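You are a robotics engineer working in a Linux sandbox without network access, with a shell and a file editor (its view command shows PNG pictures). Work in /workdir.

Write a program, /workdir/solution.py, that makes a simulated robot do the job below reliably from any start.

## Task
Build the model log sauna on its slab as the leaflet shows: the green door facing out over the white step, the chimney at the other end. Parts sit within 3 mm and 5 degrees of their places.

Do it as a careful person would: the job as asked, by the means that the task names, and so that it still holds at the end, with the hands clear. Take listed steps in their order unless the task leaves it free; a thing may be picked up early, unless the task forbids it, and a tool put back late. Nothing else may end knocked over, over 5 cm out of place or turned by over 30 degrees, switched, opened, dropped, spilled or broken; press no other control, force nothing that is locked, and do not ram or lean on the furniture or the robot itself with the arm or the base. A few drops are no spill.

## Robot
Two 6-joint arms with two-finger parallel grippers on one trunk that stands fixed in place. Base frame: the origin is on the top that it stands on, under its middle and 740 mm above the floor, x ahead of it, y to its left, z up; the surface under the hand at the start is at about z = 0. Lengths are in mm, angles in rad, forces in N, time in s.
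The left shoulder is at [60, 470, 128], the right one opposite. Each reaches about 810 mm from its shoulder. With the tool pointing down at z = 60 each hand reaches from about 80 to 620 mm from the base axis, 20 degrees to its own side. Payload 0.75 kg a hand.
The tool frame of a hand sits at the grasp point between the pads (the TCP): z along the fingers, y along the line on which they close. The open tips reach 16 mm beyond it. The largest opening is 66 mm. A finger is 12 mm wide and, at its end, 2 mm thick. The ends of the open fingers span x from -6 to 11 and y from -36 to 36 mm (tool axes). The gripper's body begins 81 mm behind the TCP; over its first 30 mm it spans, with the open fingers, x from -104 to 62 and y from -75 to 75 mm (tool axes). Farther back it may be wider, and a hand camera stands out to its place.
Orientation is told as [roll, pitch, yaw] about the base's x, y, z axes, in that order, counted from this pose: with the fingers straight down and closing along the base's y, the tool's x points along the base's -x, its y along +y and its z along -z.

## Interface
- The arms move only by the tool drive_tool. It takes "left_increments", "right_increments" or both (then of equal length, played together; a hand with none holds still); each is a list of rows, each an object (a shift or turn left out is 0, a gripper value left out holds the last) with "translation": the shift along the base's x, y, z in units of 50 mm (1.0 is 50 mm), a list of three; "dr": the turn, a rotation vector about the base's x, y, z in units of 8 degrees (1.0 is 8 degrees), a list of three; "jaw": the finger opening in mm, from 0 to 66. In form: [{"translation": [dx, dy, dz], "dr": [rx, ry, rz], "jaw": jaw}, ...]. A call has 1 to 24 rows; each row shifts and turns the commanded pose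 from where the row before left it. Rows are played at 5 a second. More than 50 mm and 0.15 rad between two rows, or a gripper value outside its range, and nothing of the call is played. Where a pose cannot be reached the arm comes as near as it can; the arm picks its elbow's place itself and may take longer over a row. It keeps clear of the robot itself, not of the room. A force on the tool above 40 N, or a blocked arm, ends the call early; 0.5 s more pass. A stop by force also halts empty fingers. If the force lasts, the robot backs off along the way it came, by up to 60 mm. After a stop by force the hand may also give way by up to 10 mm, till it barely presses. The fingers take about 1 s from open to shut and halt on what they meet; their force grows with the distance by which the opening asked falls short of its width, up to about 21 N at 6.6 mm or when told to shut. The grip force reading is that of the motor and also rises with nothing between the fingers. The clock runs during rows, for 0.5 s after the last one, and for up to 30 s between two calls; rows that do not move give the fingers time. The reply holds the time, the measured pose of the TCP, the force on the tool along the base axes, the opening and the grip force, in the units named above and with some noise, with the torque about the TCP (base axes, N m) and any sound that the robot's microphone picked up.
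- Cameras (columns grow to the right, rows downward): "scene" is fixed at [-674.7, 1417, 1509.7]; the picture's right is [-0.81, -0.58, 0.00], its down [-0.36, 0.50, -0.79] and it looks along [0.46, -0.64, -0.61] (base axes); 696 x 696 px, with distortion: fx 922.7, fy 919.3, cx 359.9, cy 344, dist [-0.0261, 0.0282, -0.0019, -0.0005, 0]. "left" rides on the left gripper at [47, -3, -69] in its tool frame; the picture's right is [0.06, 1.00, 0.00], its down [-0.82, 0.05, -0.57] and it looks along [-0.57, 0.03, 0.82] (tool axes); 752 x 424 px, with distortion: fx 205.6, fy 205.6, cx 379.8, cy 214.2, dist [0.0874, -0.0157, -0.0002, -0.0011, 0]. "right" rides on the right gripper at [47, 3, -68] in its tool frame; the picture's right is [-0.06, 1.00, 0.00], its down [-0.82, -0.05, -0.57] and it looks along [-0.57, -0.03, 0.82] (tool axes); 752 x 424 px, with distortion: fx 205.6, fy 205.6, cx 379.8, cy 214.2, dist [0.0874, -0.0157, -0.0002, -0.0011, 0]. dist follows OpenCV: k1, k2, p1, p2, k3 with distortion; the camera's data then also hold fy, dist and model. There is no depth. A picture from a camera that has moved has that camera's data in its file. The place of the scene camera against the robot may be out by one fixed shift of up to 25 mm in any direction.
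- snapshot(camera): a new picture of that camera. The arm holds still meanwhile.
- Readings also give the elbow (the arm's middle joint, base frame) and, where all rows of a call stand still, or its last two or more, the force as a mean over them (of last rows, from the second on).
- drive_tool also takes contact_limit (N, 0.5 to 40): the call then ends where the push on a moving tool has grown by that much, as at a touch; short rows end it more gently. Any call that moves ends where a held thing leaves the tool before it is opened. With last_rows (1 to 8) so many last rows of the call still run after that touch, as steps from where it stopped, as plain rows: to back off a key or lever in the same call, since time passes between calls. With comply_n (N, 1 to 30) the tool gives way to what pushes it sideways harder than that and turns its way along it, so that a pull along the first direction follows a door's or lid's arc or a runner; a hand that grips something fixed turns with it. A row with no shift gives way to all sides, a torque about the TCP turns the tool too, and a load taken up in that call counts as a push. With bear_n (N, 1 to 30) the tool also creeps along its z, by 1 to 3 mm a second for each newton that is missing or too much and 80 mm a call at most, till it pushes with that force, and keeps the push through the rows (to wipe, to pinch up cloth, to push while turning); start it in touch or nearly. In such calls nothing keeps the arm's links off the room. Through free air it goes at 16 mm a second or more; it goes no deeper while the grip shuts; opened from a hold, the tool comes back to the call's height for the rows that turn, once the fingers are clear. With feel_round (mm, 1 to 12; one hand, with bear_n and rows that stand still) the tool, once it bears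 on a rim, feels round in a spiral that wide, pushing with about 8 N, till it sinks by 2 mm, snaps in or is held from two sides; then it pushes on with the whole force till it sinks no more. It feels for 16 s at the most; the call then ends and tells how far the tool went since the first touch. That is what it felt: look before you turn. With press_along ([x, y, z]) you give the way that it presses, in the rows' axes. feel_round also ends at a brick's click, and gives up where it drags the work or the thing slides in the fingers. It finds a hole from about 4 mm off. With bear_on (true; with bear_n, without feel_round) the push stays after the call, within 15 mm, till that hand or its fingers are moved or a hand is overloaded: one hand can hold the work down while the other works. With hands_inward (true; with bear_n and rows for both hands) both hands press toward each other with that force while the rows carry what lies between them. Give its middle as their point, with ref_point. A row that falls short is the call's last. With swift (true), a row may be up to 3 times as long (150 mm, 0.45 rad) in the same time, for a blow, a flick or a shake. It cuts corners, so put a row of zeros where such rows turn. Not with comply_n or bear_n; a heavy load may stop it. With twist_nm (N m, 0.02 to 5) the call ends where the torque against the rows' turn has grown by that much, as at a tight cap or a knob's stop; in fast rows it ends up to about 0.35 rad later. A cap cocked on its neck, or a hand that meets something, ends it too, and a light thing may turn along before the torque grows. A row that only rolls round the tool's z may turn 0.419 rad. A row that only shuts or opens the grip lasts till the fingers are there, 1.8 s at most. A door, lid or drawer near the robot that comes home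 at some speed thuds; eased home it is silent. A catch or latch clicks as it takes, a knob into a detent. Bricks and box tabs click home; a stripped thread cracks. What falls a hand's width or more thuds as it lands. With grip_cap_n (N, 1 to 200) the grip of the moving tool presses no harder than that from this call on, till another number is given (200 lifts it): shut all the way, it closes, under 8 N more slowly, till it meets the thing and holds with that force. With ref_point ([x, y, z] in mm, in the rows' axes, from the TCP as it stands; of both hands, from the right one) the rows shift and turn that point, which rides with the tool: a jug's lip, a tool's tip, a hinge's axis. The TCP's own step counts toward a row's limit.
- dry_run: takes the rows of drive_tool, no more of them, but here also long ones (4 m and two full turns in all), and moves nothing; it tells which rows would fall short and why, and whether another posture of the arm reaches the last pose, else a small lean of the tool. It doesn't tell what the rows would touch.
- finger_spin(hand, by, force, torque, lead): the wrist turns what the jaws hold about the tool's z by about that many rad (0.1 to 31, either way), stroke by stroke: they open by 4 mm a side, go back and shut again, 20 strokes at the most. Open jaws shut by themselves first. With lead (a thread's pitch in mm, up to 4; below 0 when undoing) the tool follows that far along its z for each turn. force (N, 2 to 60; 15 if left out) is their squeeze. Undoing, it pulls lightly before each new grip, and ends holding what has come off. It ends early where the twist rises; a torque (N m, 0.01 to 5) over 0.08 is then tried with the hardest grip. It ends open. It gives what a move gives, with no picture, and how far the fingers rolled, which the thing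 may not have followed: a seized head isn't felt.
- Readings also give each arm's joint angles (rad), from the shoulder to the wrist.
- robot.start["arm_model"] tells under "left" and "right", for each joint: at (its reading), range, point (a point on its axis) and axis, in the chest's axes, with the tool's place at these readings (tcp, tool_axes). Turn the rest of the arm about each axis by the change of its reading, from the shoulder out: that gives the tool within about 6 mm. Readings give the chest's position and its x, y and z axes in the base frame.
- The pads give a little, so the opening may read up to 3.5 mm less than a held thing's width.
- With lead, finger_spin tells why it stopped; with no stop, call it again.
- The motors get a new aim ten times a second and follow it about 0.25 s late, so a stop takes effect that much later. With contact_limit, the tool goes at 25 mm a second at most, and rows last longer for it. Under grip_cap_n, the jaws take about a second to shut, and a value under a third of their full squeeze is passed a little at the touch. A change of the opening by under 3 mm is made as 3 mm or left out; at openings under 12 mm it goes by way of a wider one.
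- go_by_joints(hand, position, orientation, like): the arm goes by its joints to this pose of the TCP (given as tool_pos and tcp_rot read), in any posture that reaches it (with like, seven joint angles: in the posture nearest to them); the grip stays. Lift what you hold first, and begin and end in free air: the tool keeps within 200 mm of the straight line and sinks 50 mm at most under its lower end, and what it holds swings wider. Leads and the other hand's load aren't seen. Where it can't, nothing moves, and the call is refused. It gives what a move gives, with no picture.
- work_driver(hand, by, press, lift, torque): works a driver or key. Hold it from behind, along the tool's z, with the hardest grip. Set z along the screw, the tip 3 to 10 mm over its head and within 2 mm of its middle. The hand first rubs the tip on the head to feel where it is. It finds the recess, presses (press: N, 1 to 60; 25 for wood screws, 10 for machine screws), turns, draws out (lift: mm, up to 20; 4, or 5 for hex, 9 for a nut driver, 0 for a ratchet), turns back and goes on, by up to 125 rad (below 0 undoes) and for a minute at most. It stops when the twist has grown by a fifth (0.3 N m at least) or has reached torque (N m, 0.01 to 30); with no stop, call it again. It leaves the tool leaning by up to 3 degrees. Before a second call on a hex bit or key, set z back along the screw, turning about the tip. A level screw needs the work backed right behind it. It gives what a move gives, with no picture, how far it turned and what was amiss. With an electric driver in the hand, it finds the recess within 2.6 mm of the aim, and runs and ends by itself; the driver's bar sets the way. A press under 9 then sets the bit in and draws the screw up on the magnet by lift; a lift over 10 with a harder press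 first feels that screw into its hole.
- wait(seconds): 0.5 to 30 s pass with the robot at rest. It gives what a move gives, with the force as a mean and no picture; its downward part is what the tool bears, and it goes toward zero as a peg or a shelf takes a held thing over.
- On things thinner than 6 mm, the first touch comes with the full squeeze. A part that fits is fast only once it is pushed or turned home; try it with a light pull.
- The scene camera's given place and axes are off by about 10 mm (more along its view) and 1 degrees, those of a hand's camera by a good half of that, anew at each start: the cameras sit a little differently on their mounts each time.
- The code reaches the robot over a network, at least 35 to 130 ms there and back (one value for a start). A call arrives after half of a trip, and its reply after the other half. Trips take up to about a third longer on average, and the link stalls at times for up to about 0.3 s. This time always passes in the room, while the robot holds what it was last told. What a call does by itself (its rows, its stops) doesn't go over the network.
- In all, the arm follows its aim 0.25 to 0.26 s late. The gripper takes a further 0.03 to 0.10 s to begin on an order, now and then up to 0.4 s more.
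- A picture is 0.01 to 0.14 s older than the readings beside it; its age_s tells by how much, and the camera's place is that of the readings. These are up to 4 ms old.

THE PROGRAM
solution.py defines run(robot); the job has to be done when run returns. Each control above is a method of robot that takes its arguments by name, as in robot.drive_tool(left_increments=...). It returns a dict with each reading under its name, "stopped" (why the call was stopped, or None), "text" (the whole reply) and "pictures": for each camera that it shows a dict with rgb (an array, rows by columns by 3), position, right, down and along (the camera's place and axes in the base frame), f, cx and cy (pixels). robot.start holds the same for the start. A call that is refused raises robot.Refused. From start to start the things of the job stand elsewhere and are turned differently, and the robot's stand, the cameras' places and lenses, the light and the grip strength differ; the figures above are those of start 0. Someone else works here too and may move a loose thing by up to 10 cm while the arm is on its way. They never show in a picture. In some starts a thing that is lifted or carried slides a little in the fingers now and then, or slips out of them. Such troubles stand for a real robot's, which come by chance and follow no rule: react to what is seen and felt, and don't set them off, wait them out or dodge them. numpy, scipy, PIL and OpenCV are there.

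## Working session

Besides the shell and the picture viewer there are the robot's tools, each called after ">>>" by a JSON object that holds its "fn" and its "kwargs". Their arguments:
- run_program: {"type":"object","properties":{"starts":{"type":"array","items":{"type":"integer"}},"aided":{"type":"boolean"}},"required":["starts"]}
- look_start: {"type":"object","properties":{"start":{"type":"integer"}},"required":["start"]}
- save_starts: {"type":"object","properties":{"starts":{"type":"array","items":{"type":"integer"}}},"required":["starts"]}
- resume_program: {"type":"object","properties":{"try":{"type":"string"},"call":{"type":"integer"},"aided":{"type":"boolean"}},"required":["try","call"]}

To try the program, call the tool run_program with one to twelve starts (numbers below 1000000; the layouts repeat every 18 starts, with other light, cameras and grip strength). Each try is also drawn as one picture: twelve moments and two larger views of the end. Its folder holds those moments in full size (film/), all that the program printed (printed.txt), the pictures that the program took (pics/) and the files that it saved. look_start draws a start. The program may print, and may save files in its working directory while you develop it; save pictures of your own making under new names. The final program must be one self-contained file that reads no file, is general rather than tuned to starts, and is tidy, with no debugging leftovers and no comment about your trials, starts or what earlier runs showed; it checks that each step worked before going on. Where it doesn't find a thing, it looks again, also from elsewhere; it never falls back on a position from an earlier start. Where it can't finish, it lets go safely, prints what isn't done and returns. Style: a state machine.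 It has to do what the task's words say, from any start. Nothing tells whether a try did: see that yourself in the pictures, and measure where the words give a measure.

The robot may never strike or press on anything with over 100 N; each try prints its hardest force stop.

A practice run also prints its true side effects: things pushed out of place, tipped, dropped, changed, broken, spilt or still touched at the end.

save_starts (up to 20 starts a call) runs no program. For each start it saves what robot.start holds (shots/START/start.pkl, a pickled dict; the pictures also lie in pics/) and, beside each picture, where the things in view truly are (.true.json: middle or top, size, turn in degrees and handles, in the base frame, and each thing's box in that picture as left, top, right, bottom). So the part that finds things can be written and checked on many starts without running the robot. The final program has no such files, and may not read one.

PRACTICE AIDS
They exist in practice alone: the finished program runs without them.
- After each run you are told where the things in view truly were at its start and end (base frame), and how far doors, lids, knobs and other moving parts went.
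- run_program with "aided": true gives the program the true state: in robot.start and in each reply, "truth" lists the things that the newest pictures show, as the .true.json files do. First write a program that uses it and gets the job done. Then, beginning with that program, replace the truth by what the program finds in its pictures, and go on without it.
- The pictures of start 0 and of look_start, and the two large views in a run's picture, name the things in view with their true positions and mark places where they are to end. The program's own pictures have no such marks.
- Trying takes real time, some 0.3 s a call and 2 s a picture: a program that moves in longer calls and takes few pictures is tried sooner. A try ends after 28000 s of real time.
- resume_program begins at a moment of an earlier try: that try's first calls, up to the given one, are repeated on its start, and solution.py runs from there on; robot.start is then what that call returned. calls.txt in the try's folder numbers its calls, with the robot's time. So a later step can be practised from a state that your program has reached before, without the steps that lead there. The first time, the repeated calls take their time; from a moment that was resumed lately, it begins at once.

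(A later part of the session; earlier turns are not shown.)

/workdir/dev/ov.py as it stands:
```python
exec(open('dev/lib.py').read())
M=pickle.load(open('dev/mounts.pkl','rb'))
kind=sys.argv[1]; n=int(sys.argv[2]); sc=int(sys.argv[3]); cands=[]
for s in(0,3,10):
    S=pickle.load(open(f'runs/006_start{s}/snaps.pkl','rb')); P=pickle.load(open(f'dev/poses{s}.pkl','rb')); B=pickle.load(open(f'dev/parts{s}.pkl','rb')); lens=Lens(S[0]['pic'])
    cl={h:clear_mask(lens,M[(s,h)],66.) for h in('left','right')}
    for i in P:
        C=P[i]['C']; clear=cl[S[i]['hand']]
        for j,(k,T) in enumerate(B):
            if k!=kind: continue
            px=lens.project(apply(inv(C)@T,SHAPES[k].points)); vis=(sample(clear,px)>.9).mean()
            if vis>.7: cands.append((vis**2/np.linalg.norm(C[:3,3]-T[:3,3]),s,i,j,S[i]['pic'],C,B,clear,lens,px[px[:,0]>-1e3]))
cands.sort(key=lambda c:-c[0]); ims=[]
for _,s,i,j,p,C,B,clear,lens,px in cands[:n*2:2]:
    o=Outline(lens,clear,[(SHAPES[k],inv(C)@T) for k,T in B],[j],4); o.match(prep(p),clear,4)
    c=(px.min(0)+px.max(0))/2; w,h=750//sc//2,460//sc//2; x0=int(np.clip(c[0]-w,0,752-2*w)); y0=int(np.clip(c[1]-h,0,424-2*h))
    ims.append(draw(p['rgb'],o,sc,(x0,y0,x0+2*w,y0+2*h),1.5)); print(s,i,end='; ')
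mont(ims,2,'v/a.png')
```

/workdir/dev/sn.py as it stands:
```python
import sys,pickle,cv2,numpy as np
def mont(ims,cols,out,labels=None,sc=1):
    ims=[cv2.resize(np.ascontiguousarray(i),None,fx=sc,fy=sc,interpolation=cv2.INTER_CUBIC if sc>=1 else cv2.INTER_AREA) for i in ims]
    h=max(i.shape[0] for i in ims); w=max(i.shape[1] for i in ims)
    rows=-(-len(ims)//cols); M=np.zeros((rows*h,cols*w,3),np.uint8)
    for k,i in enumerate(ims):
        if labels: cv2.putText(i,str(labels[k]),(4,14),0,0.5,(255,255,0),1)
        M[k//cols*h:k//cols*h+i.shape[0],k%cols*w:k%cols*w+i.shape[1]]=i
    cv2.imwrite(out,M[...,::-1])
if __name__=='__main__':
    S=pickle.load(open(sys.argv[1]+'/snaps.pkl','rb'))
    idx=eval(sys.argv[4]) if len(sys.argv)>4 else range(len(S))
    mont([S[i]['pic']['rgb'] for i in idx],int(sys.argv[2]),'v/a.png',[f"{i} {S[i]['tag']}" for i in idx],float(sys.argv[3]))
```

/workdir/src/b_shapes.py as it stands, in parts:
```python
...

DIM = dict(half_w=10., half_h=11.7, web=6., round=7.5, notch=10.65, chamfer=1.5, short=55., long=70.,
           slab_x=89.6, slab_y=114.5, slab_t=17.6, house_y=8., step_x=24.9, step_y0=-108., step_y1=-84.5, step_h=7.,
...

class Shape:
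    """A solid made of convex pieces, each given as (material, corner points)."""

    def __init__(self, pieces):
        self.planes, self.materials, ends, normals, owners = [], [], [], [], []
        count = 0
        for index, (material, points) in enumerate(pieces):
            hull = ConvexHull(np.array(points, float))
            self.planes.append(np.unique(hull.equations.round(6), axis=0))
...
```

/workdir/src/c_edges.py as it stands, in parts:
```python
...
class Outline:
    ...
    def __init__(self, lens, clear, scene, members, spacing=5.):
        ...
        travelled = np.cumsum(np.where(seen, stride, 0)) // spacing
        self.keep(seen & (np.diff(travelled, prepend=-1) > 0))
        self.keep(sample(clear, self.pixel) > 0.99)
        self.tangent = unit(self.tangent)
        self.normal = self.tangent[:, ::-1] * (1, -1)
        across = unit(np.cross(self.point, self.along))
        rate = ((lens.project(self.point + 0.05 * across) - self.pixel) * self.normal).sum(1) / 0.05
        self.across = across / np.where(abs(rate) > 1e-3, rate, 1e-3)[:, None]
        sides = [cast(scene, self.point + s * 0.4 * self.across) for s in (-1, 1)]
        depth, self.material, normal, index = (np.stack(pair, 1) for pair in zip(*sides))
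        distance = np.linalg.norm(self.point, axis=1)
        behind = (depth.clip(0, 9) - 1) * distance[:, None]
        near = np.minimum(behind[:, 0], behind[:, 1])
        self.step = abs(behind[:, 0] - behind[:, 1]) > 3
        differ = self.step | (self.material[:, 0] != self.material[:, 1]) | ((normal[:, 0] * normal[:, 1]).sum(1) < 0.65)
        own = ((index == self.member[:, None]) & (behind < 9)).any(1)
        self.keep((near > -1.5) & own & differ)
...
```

View /workdir/v/a.png

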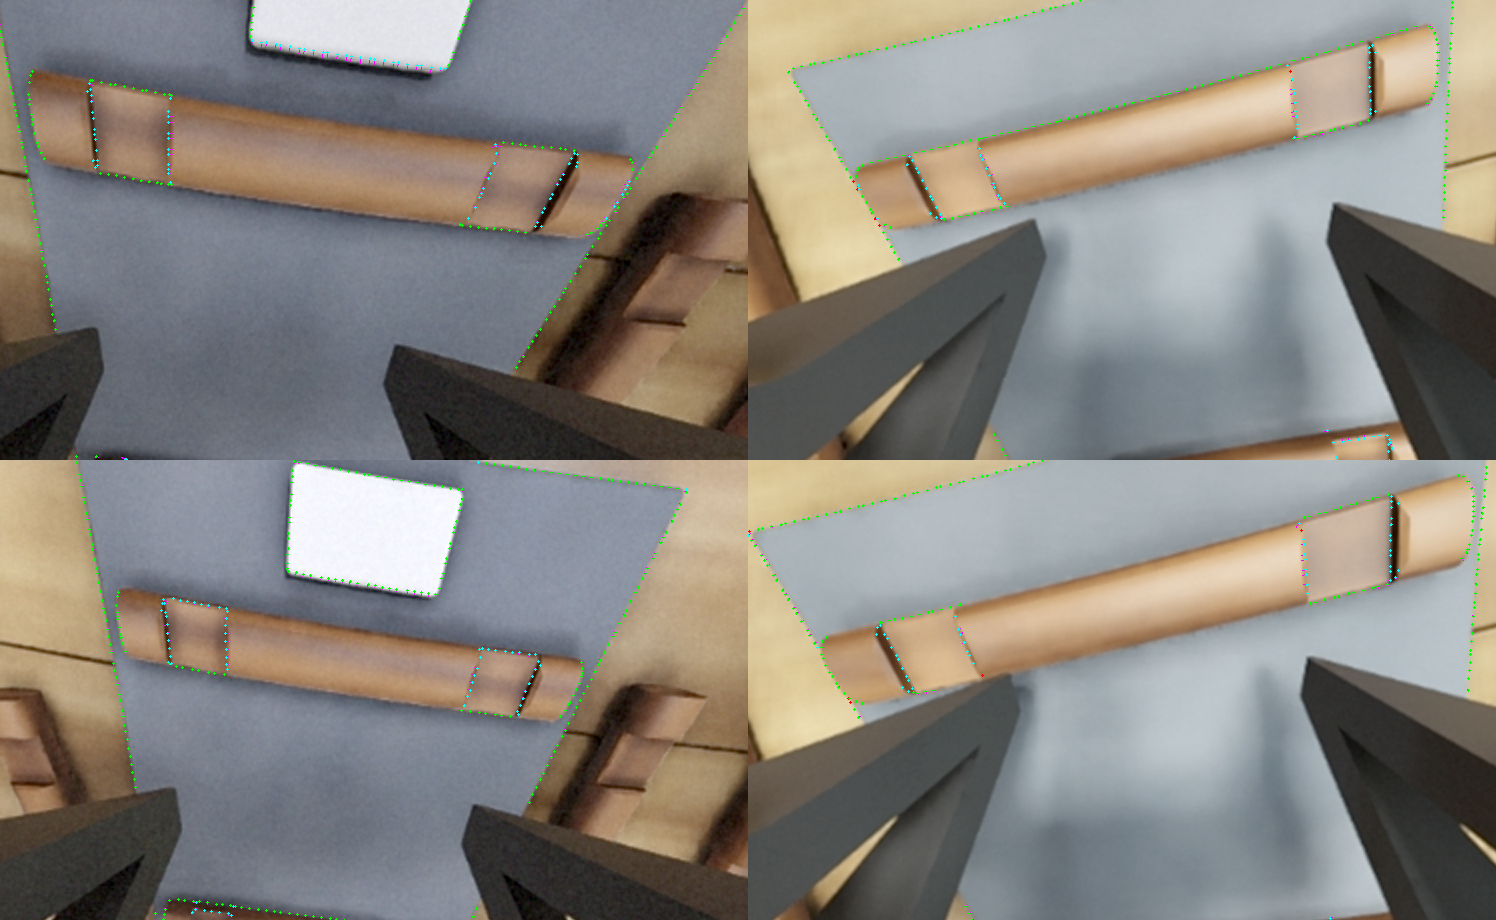

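```bash
cd /workdir && export OMP_NUM_THREADS=1 OPENBLAS_NUM_THREADS=1; python3 dev/ba2.py slab_x,slab_y,slab_t,house_y,half_w,half_h,web,round,notch,short,long,door_x,door_y0,door_y1,door_z,g_eave,g_top,g_slot,g_floor,b_w,b_h,b_web,b_round,c_body,c_cap,c_cap_t,c_flue,c_h '[8,6,5,4,3,3]' roof | cut -c1-900; python3 dev/ov.py roof 4 3; cp v/a.png v/b.png;  python3 dev/ov.py gable 4 3
```

```text
8 {'slab': 0.33, 'long': 0.66, 'short': 0.52, 'door': 0.73, 'gable': 1.18, 'chimney': 0.62, 'beam': 1.27} {'slab_x': 89.5, 'slab_y': 114.39, 'slab_t': 17.6, 'house_y': 8.06, 'half_w': 10.03, 'half_h': 11.79, 'web': 5.93, 'round': 6.39, 'notch': 10.55, 'short': 54.99, 'long': 70.04, 'door_x': 16.77, 'door_y0': -12.34, 'door_y1': -5.41, 'door_z': 11.29, 'g_eave': 17.81, 'g_top': 55.81, 'g_slot': 8.29, 'g_floor': 43.27, 'b_w': 6.52, 'b_h': 9.23, 'b_web': 3.73, 'b_round': 6.69, 'c_body': 9.81, 'c_cap': 11.89, 'c_cap_t': 3.47, 'c_flue': 5.94, 'c_h': 45.82}
6 {'slab': 0.22, 'long': 0.56, 'short': 0.48, 'door': 0.45, 'gable': 0.35, 'chimney': 0.27, 'beam': 0.79} {'slab_x': 89.54, 'slab_y': 114.43, 'slab_t': 17.73, 'house_y': 8.04, 'half_w': 9.99, 'half_h': 11.88, 'web': 5.97, 'round': 6.25, 'notch': 10.53, 'short': 55.0, 'long': 70.02, 'door_x': 17.04, 'door_y0': -12.45, 'door_y1': -4.81, 'door_z': 11.45, 'g_eave': 17.95, 'g_top': 55.61, 'g_slot': 8.37, 'g_floor': 43.21, 'b_w': 6.64, 'b_h': 9.54, 'b_web': 3.79, 'b_round': 7.16, 'c_body': 9.86, 'c_cap': 11.93, 'c_cap_t': 3.55, 'c_flue': 5.97, 'c_h': 45.91}
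5 {'slab': 0.2, 'long': 0.51, 'short': 0.47, 'door': 0.35, 'gable': 0.29, 'chimney': 0.24, 'beam': 0.65} {'slab_x': 89.53, 'slab_y': 114.41, 'slab_t': 17.78, 'house_y': 8.03, 'half_w': 10.01, 'half_h': 11.95, 'web': 5.97, 'round': 6.26, 'notch': 10.52, 'short': 55.0, 'long': 69.99, 'door_x': 17.02, 'door_y0': -12.45, 'door_y1': -4.56, 'door_z': 11.3, 'g_eave': 17.97, 'g_top': 55.65, 'g_slot': 8.4, 'g_floor': 43.31, 'b_w': 6.8, 'b_h': 9.73, 'b_web': 3.8, 'b_round': 7.63, 'c_body': 9.87, 'c_cap': 11.92, 'c_cap_t': 3.56, 'c_flue': 5.97, 'c_h': 45.97}
4 {'slab': 0.18, 'long': 0.49, 'short': 0.47, 'door': 0.37, 'gable': 0.3, 'chimney': 0.24, 'beam': 0.53} {'slab_x': 89.54, 'slab_y': 114.42, 'slab_t': 17.79, 'house_y': 8.03, 'half_w': 10.01, 'half_h': 11.98, 'web': 5.97, 'round': 6.26, 'notch': 10.52, 'short': 55.0, 'long': 69.98, 'door_x': 17.07, 'door_y0': -12.44, 'door_y1': -4.56, 'door_z': 11.25, 'g_eave': 17.97, 'g_top': 55.69, 'g_slot': 8.39, 'g_floor': 43.39, 'b_w': 6.96, 'b_h': 9.67, 'b_web': 3.74, 'b_round': 7.61, 'c_body': 9.87, 'c_cap': 11.92, 'c_cap_t': 3.57, 'c_flue': 5.97, 'c_h': 46.02}
3 {'slab': 0.18, 'long': 0.46, 'short': 0.42, 'door': 0.34, 'gable': 0.29, 'chimney': 0.23, 'beam': 0.4} {'slab_x': 89.55, 'slab_y': 114.43, 'slab_t': 17.78, 'house_y': 8.03, 'half_w': 10.01, 'half_h': 11.99, 'web': 5.95, 'round': 6.24, 'notch': 10.52, 'short': 55.0, 'long': 69.98, 'door_x': 17.08, 'door_y0': -12.43, 'door_y1': -4.56, 'door_z': 11.26, 'g_eave': 17.99, 'g_top': 55.74, 'g_slot': 8.37, 'g_floor': 43.45, 'b_w': 7.02, 'b_h': 9.77, 'b_web': 3.75, 'b_round': 7.63, 'c_body': 9.88, 'c_cap': 11.92, 'c_cap_t': 3.58, 'c_flue': 5.97, 'c_h': 46.07}
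3 {'slab': 0.17, 'long': 0.45, 'short': 0.43, 'door': 0.33, 'gable': 0.28, 'chimney': 0.22, 'beam': 0.36} {'slab_x': 89.56, 'slab_y': 114.44, 'slab_t': 17.78, 'house_y': 8.03, 'half_w': 10.01, 'half_h': 12.0, 'web': 5.96, 'round': 6.23, 'notch': 10.52, 'short': 55.0, 'long': 69.98, 'door_x': 17.06, 'door_y0': -12.44, 'door_y1': -4.56, 'door_z': 11.24, 'g_eave': 17.97, 'g_top': 55.75, 'g_slot': 8.38, 'g_floor': 43.49, 'b_w': 7.03, 'b_h': 9.73, 'b_web': 3.73, 'b_round': 7.45, 'c_body': 9.88, 'c_cap': 11.92, 'c_cap_t': 3.58, 'c_flue': 5.97, 'c_h': 46.08}
0 [('slab', [-0.1, 0.1]), ('long', [-0.1, -0.2]), ('long', [0.1, -0.0]), ('door', [-0.1, -0.0]), ('short', [0.0, -0.0]), ('long', [-0.0, 0.2]), ('long', [-0.1, 0.0]), ('door', [-0.2, -0.7]), ('short', [-0.0, -0.1]), ('long', [-0.1, -0.1]), ('long', [-0.0, 0.0]), ('gable', [0.0, 0.1]), ('gable', [-0.0, 0.0]), ('beam', [-0.0, 0.0]), ('roof', [0.0, 0.0]), ('chimney', [0.0, -0.2])]
3 [('slab', [-0.1, -0.5]), ('long', [-0.0, 0.0]), ('long', [0.1, -0.0]), ('door', [-0.0, -0.1]), ('short', [-0.1, -0.1]), ('long', [0.1, -0.2]), ('long', [0.1, 0.1]), ('door', [-0.1, -0.1]), ('short', [0.0, 0.1]), ('long', [0.0, -0.0]), ('long', [0.0, 0.0]), ('gable', [0.0, 0.0]), ('gable', [-0.0, -0.1]), ('beam', [-0.0, -0.0]), ('roof', [0.0, 0.0]), ('chimney', [-0.1, 0.0])]
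10 [('slab', [-0.4, 0.2]), ('long', [0.0, 0.3]), ('long', [0.0, -0.1]), ('door', [0.0, -0.3]), ('short', [0.0, -0.1]), ('long', [0.2, -0.1]), ('long', [0.1, 0.3]), ('door', [-0.5, -0.2]), ('short', [-0.0, -0.2]), ('long', [-0.1, -0.0]), ('long', [-0.1, -0.0]), ('gable', [0.1, -0.0]), ('gable', [0.0, 0.2]), ('beam', [0.0, -0.1]), ('roof', [0.0, 0.0]), ('chimney', [0.1, 0.2])]
10 107; 0 113; 0 114; 3 105; 10 110; 10 101; 10 117; 10 100; 
```

View /workdir/v/b.png

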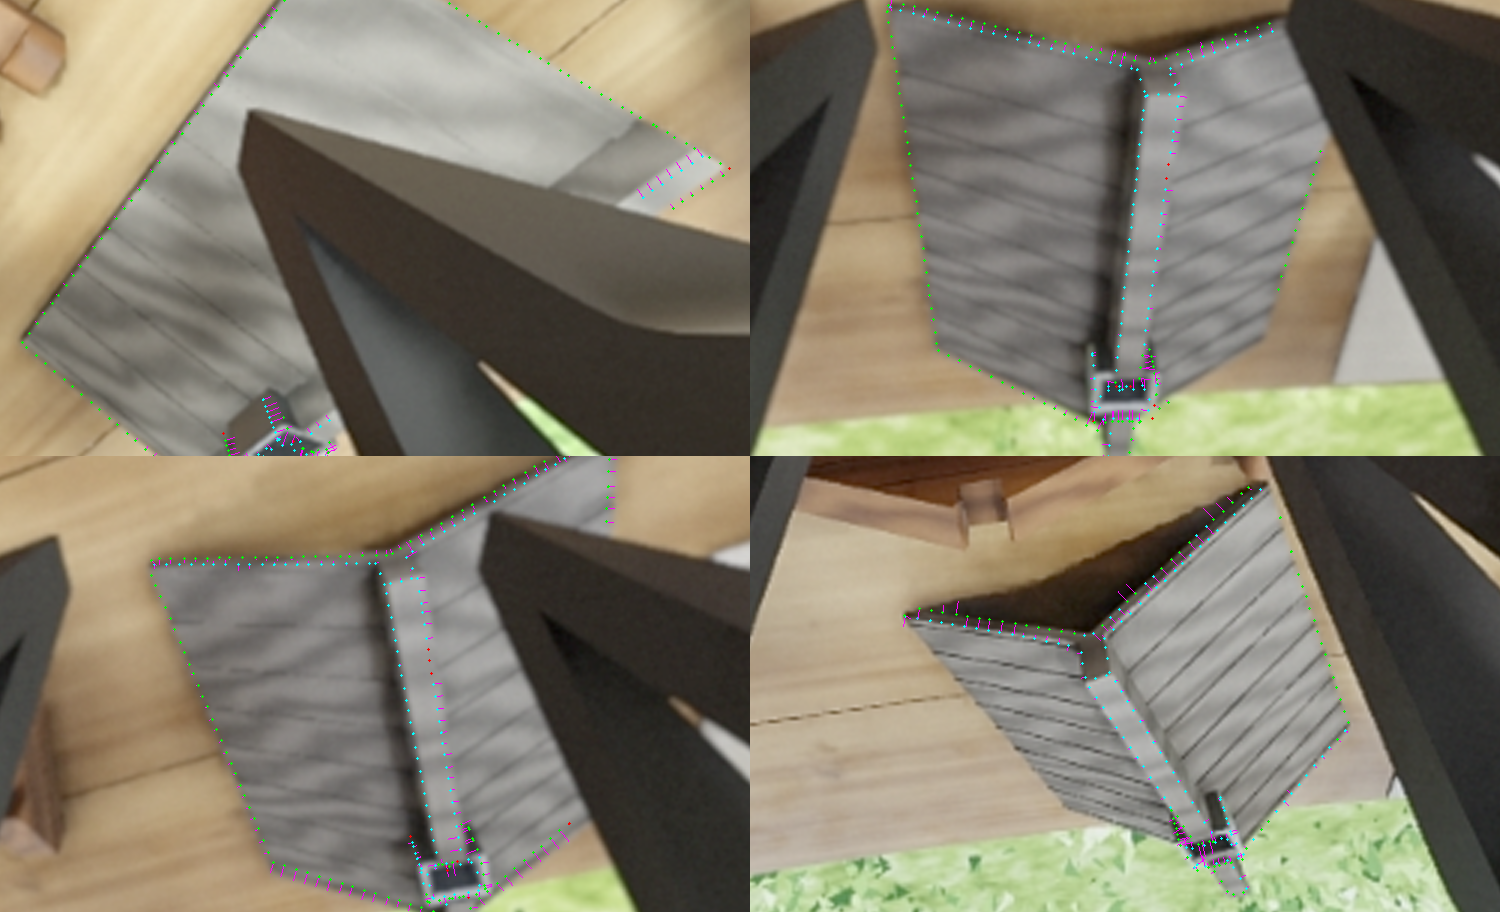

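View /workdir/v/a.png

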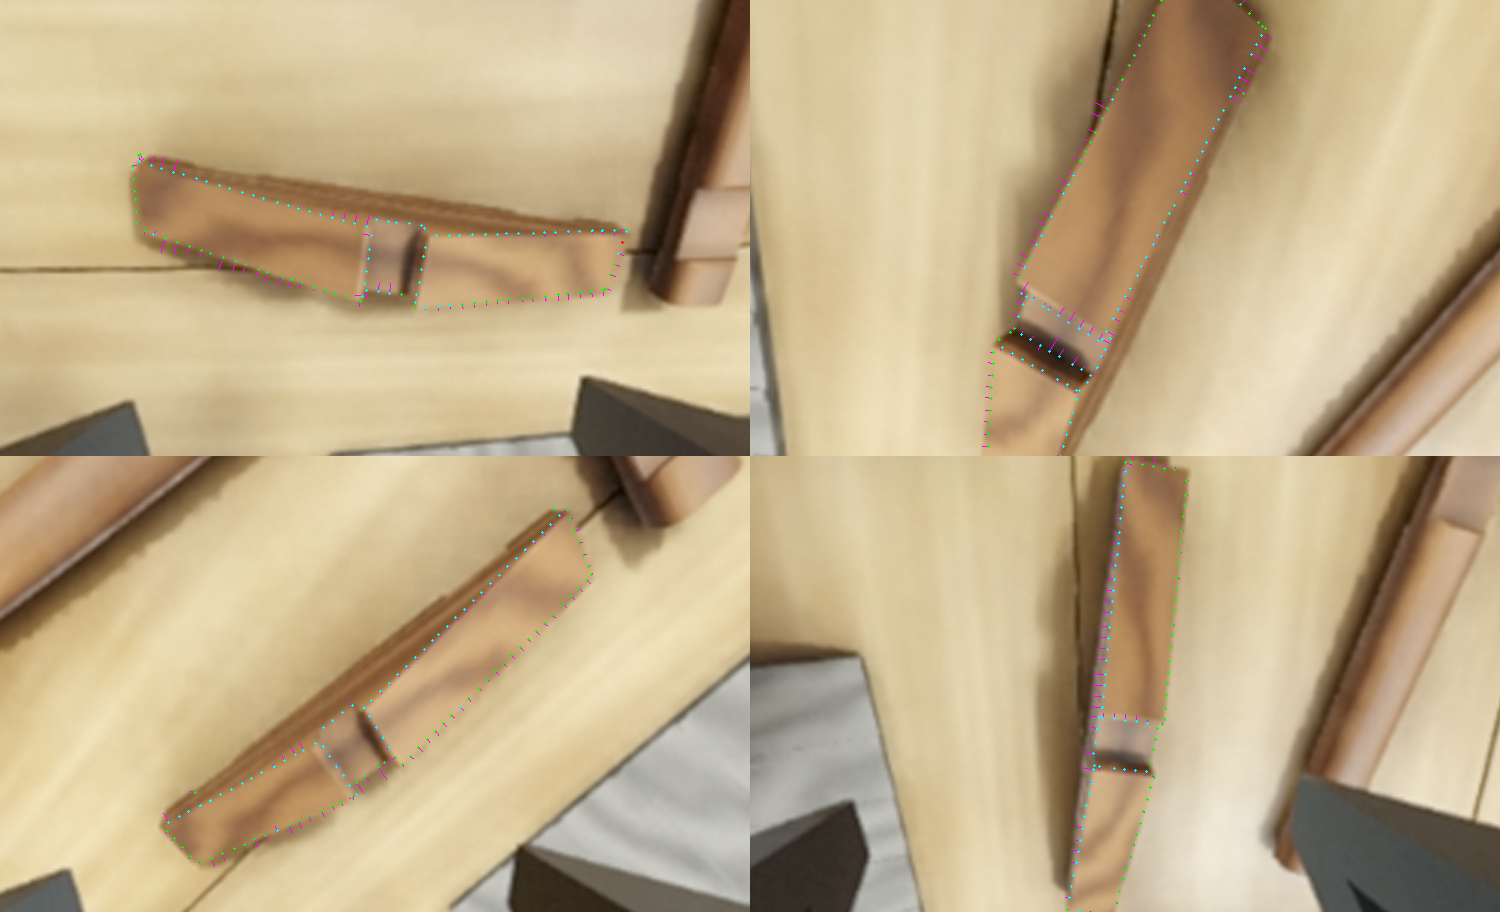

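```bash
cd /workdir && sed -i 's/self.point + s \* 0.4 \* self.across/self.point + s * 0.04 * self.across/' src/c_edges.py && python3 - <<'E'
s=open('src/b_shapes.py').read()
old=s[s.index('DIM = dict('):s.index('class Shape')]
new='''DIM = dict(half_w=10., half_h=11.7, web=6., round=6.3, notch=10.55, chamfer=1.5, short=55., long=70.,
           slab_x=89.6, slab_y=114.5, slab_t=17.8, house_y=8., step_x=24.9, step_y0=-108., step_y1=-84.5, step_h=7.,
           door_x=17., door_y0=-12.5, door_y1=-4.5, door_z=11.3,
           g_eave=18., g_top=55.7, g_slot=8.3, g_floor=43.5, b_w=7., b_h=8.7, b_web=3.7, b_round=5.,
           r_x=92., r_y=105., r_slope=0.55, r_t=4.5, r_board=5., r_top=69., r_board_y=105., s_y=55., s_out=13., s_in=10.7,
           s_top=69., s_floor=57., c_body=10., c_cap=12., c_cap_t=3.6, c_flue=6., c_h=46.)


'''
open('src/b_shapes.py','w').write(s.replace(old,new))
E
python3 dev/sn.py runs/005_start0 3 0.66 '[11,12,13,14,20,21,22,23,29,30,31,32]'; cp v/a.png v/b.png; python3 dev/sn.py runs/005_start0 3 0.66 'range(36,47)'
```

```text
(no output)
```

View /workdir/v/b.png

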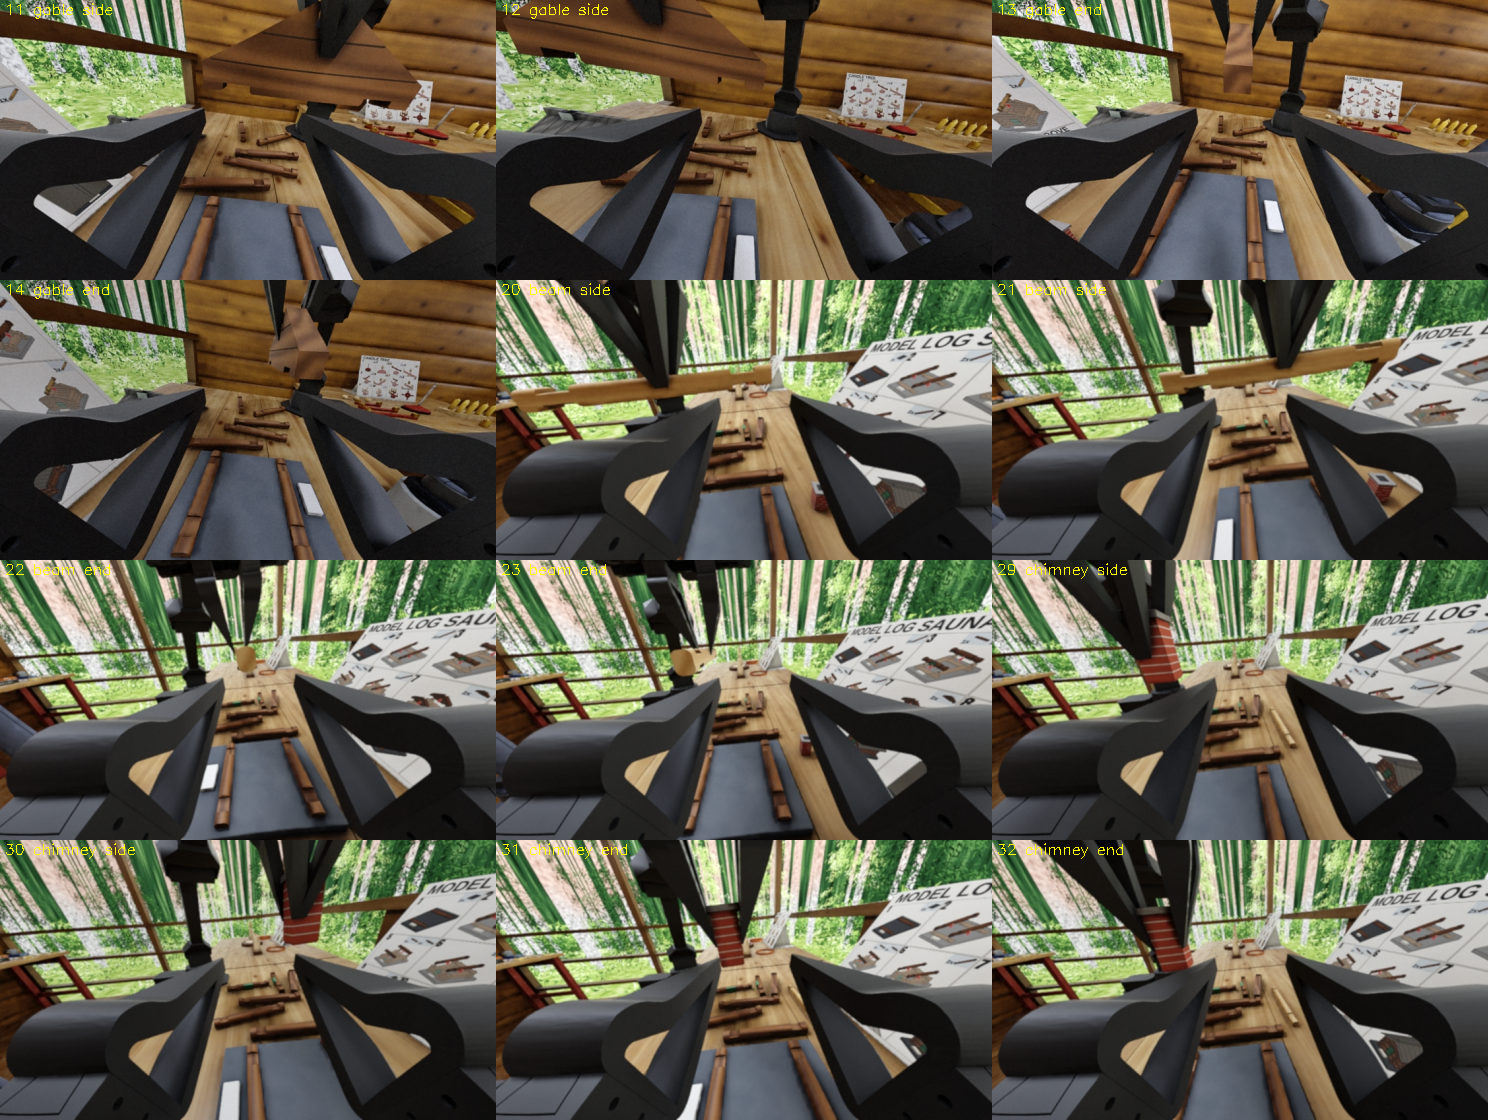

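View /workdir/v/a.png

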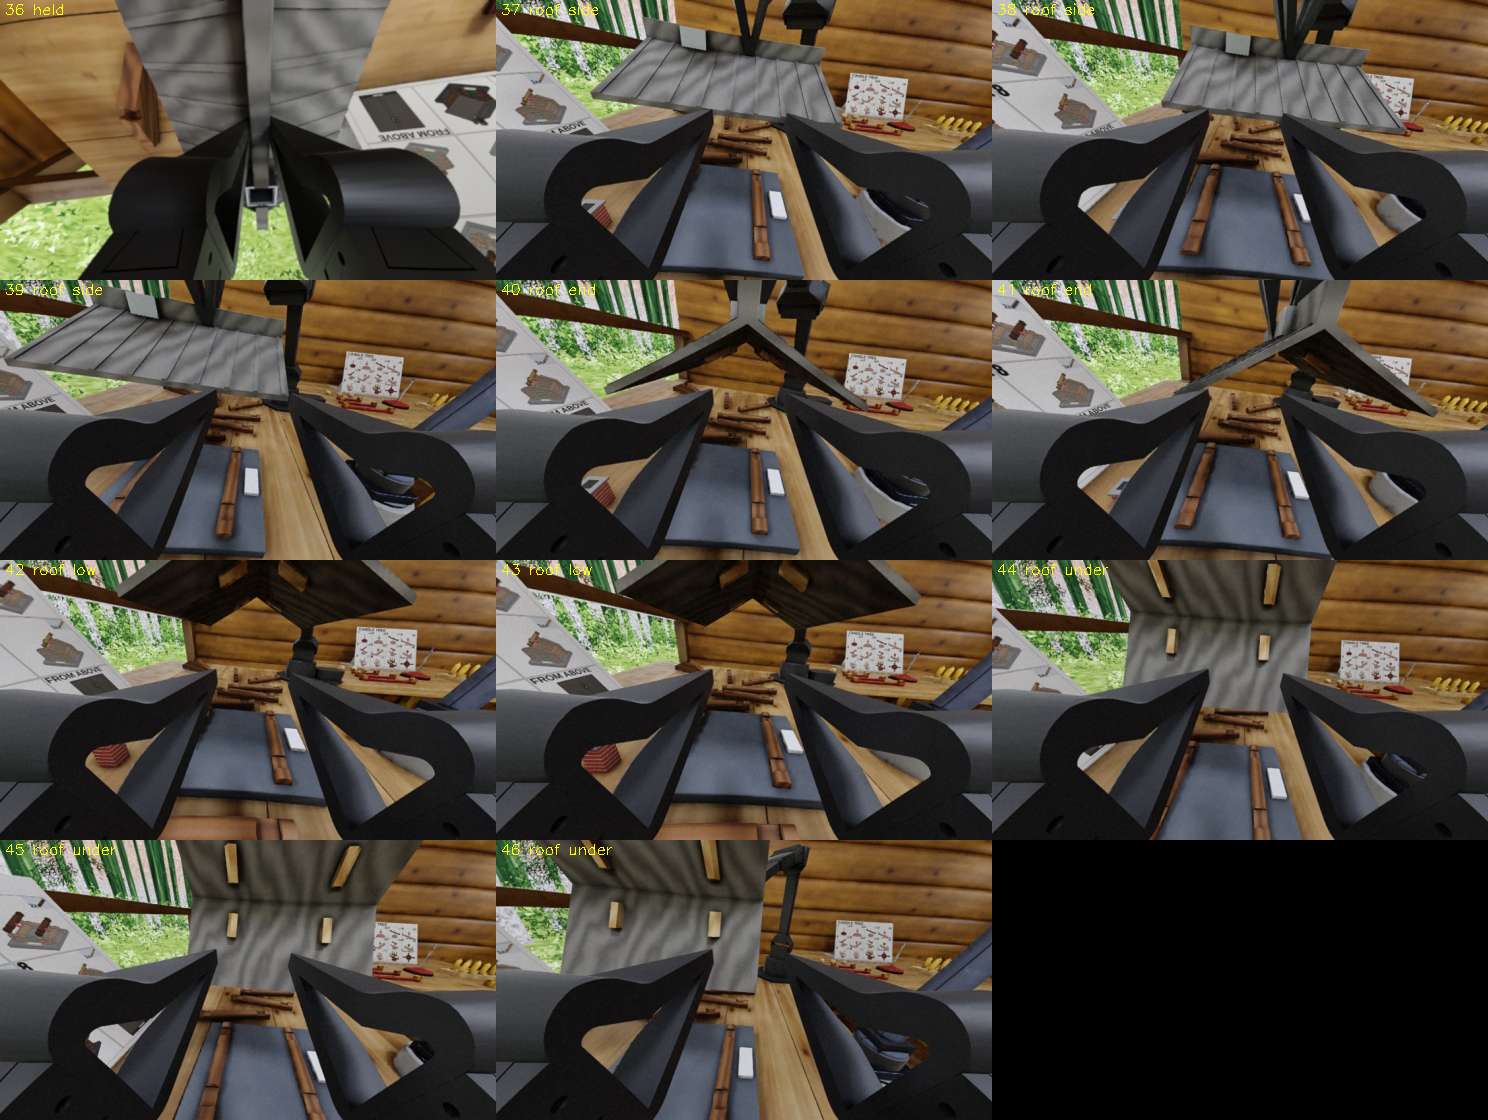

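```bash
cd /workdir && cat > dev/zoom.py <<'E'
exec(open('dev/lib.py').read())
S=pickle.load(open(sys.argv[1]+'/snaps.pkl','rb')); sc=int(sys.argv[2]); ims=[]
for i,x0,y0,x1,y1 in eval(sys.argv[4]):
    im=cv2.resize((255*(S[i]['pic']['rgb'][y0:y1,x0:x1]/255.)**.6).astype(np.uint8),None,fx=sc,fy=sc,interpolation=cv2.INTER_CUBIC)
    for x in range(-(-x0//20)*20,x1,20):
        cv2.putText(im,str(x),((x-x0)*sc-10,10),0,.35,(0,255,255))
        for y in range(-(-y0//20)*20,y1,20): cv2.circle(im,((x-x0)*sc+sc//2,(y-y0)*sc+sc//2),1,(0,255,255),-1)
    for y in range(-(-y0//20)*20,y1,20): cv2.putText(im,str(y),(0,(y-y0)*sc+4),0,.35,(0,255,255))
    ims.append(im)
mont(ims,int(sys.argv[3]),'v/a.png')
E
python3 dev/zoom.py runs/005_start0 2 2 '[(44,150,0,530,240),(46,70,0,450,240),(37,130,0,530,200),(40,150,0,570,210)]'
```

```text
(no output)
```

View /workdir/v/a.png

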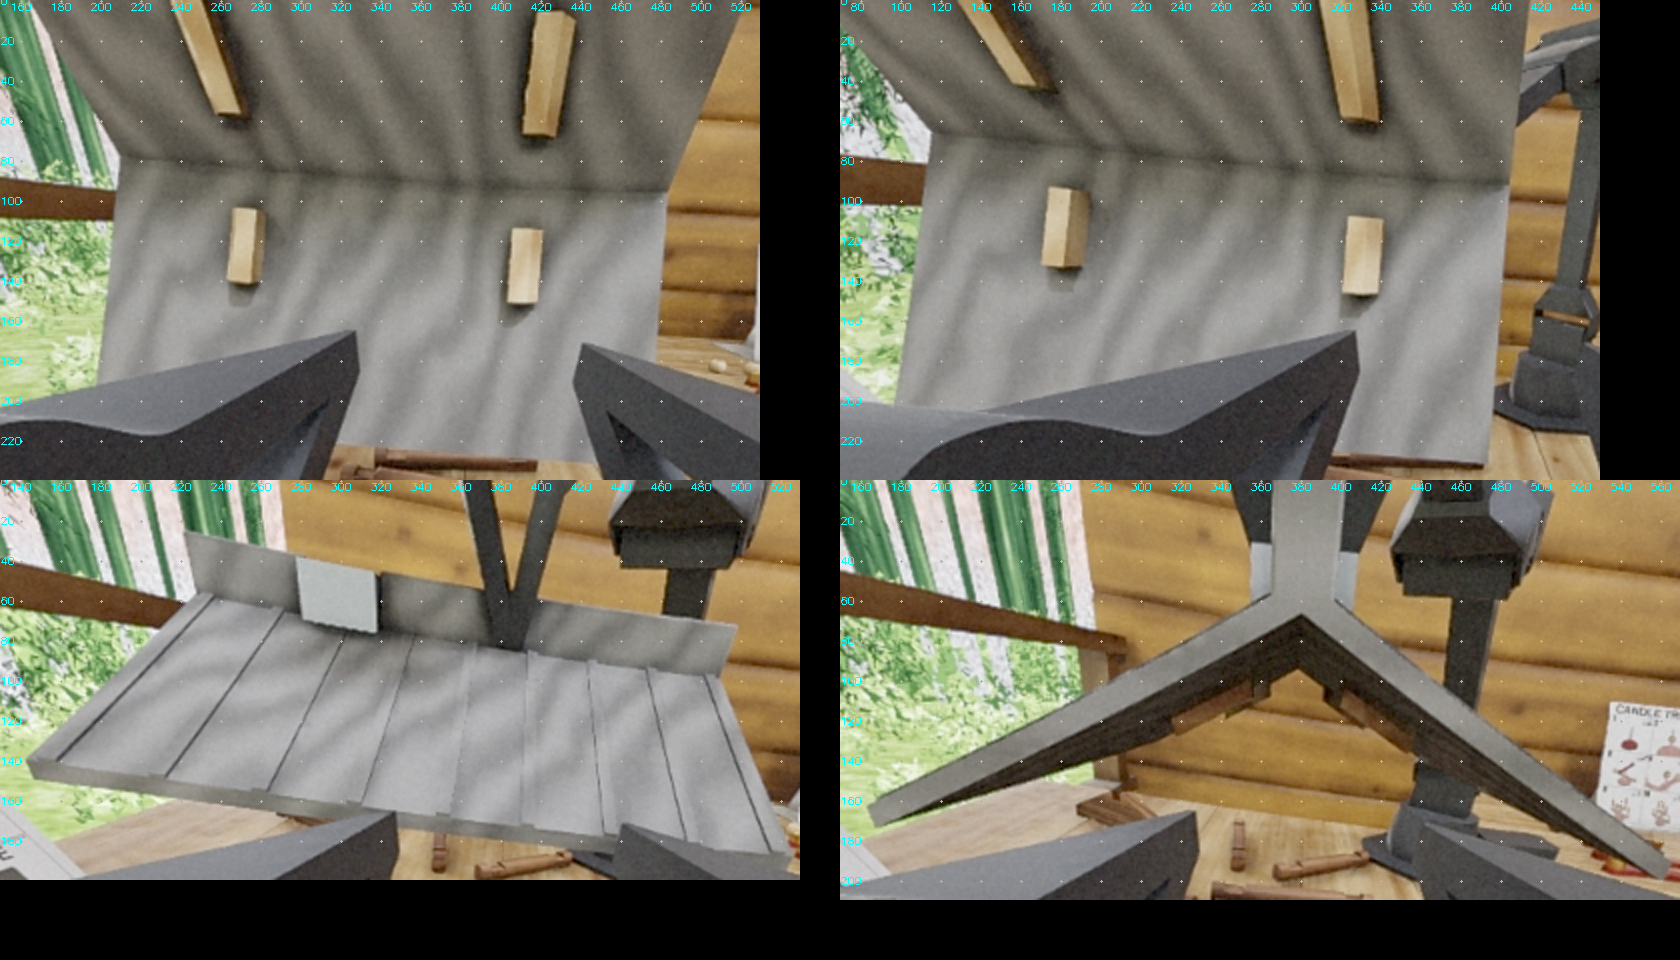

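```bash
cd /workdir && export OMP_NUM_THREADS=1 OPENBLAS_NUM_THREADS=1; python3 dev/ba2.py slab_x,slab_y,slab_t,half_w,half_h,round,g_eave,g_top,g_slot,g_floor,b_w,b_h,b_web,b_round,r_x,r_y,r_slope,r_t,r_board,r_top,s_y,s_out,s_in,s_top '[6,5,4,3,3,3]' | cut -c1-900 | tail -6; python3 dev/ov.py long 4 3;  python3 -c "
import pickle
S=pickle.load(open('runs/004_start0/snaps.pkl','rb')); print([(i,x['tag'],x['hand']) for i,x in enumerate(S)])"
```

```text
3 {'slab': 0.17, 'long': 0.54, 'short': 0.6, 'door': 0.4, 'gable': 0.27, 'roof': 0.3, 'chimney': 0.26, 'beam': 0.41} {'slab_x': 89.52, 'slab_y': 114.42, 'slab_t': 17.92, 'half_w': 10.02, 'half_h': 12.13, 'round': 6.36, 'g_eave': 17.94, 'g_top': 55.66, 'g_slot': 8.38, 'g_floor': 43.4, 'b_w': 7.14, 'b_h': 8.63, 'b_web': 3.62, 'b_round': 6.24, 'r_x': 92.37, 'r_y': 104.8, 'r_slope': 0.54, 'r_t': 4.16, 'r_board': 5.86, 'r_top': 68.22, 's_y': 52.39, 's_out': 12.25, 's_in': 11.16, 's_top': 67.06}
3 {'slab': 0.16, 'long': 0.52, 'short': 0.58, 'door': 0.38, 'gable': 0.27, 'roof': 0.29, 'chimney': 0.27, 'beam': 0.36} {'slab_x': 89.53, 'slab_y': 114.43, 'slab_t': 17.92, 'half_w': 10.02, 'half_h': 12.13, 'round': 6.35, 'g_eave': 17.95, 'g_top': 55.69, 'g_slot': 8.38, 'g_floor': 43.44, 'b_w': 7.13, 'b_h': 8.53, 'b_web': 3.63, 'b_round': 6.02, 'r_x': 92.39, 'r_y': 104.8, 'r_slope': 0.54, 'r_t': 4.09, 'r_board': 5.84, 'r_top': 68.19, 's_y': 52.21, 's_out': 12.39, 's_in': 11.16, 's_top': 66.8}
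3 {'slab': 0.16, 'long': 0.52, 'short': 0.56, 'door': 0.39, 'gable': 0.27, 'roof': 0.28, 'chimney': 0.27, 'beam': 0.36} {'slab_x': 89.53, 'slab_y': 114.43, 'slab_t': 17.92, 'half_w': 10.02, 'half_h': 12.14, 'round': 6.34, 'g_eave': 17.97, 'g_top': 55.68, 'g_slot': 8.38, 'g_floor': 43.48, 'b_w': 7.14, 'b_h': 8.5, 'b_web': 3.63, 'b_round': 5.96, 'r_x': 92.39, 'r_y': 104.79, 'r_slope': 0.54, 'r_t': 4.07, 'r_board': 5.85, 'r_top': 68.14, 's_y': 52.11, 's_out': 12.48, 's_in': 11.14, 's_top': 66.68}
0 [('slab', [-0.1, 0.0]), ('long', [-0.2, -0.2]), ('long', [0.1, -0.1]), ('door', [-0.1, 0.1]), ('short', [0.0, 0.0]), ('long', [-0.1, 0.2]), ('long', [-0.1, 0.0]), ('door', [-0.3, -0.7]), ('short', [-0.0, -0.1]), ('long', [-0.2, -0.2]), ('long', [-0.0, 0.0]), ('gable', [-0.0, 0.1]), ('gable', [-0.0, 0.0]), ('beam', [-0.1, 0.1]), ('roof', [-0.3, 0.3]), ('chimney', [0.0, -0.3])]
3 [('slab', [-0.2, -0.5]), ('long', [-0.1, 0.1]), ('long', [0.0, -0.2]), ('door', [-0.1, -0.1]), ('short', [-0.1, -0.1]), ('long', [0.2, -0.2]), ('long', [0.1, 0.1]), ('door', [-0.1, 0.0]), ('short', [0.0, 0.1]), ('long', [-0.0, -0.0]), ('long', [0.0, -0.0]), ('gable', [0.0, 0.0]), ('gable', [-0.0, -0.1]), ('beam', [-0.0, -0.1]), ('roof', [0.1, 0.9]), ('chimney', [-0.1, 0.0])]
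10 [('slab', [-0.4, 0.3]), ('long', [0.0, 0.3]), ('long', [0.0, -0.2]), ('door', [-0.1, -0.3]), ('short', [0.0, -0.1]), ('long', [0.2, -0.1]), ('long', [0.1, 0.3]), ('door', [-0.6, -0.2]), ('short', [-0.0, -0.2]), ('long', [-0.1, -0.1]), ('long', [-0.1, -0.1]), ('gable', [0.1, -0.0]), ('gable', [0.0, 0.3]), ('beam', [0.0, -0.1]), ('roof', [0.8, -0.0]), ('chimney', [0.2, 0.1])]
0 78; 3 54; 3 89; 10 56; [(0, 'hover', 'right'), (1, 'hover', 'right'), (2, 'at', 'right'), (3, 'grip', 'right'), (4, 'held', 'right'), (5, 'short side', 'left'), (6, 'short side', 'left'), (7, 'short side', 'left'), (8, 'short end', 'left'), (9, 'short end', 'left'), (10, 'short under', 'left'), (11, 'short under', 'left'), (12, 'short under', 'left'), (13, 'hover', 'right'), (14, 'hover', 'right'), (15, 'at', 'right'), (16, 'grip', 'right'), (17, 'held', 'right'), (18, 'gable side', 'left'), (19, 'gable side', 'left'), (20, 'gable side', 'left'), (21, 'gable end', 'left'), (22, 'gable end', 'left'), (23, 'gable under', 'left'), (24, 'gable under', 'left'), (25, 'gable under', 'left'), (26, 'hover', 'left'), (27, 'hover', 'left'), (28, 'at', 'left'), (29, 'grip', 'left'), (30, 'held', 'left'), (31, 'beam side', 'right'), (32, 'beam side', 'right'), (33, 'beam side', 'right'), (34, 'beam end', 'right'), (35, 'beam end', 'right'), (36, 'beam under', 'right'), (37, 'beam under', 'right'), (38, 'beam under', 'right'), (39, 'hover', 'left'), (40, 'hover', 'left'), (41, 'at', 'left'), (42, 'grip', 'left'), (43, 'held', 'left'), (44, 'chimney side', 'right'), (45, 'chimney side', 'right'), (46, 'chimney side', 'right'), (47, 'chimney end', 'right'), (48, 'chimney end', 'right'), (49, 'chimney under', 'right'), (50, 'chimney under', 'right'), (51, 'chimney under', 'right')]
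```

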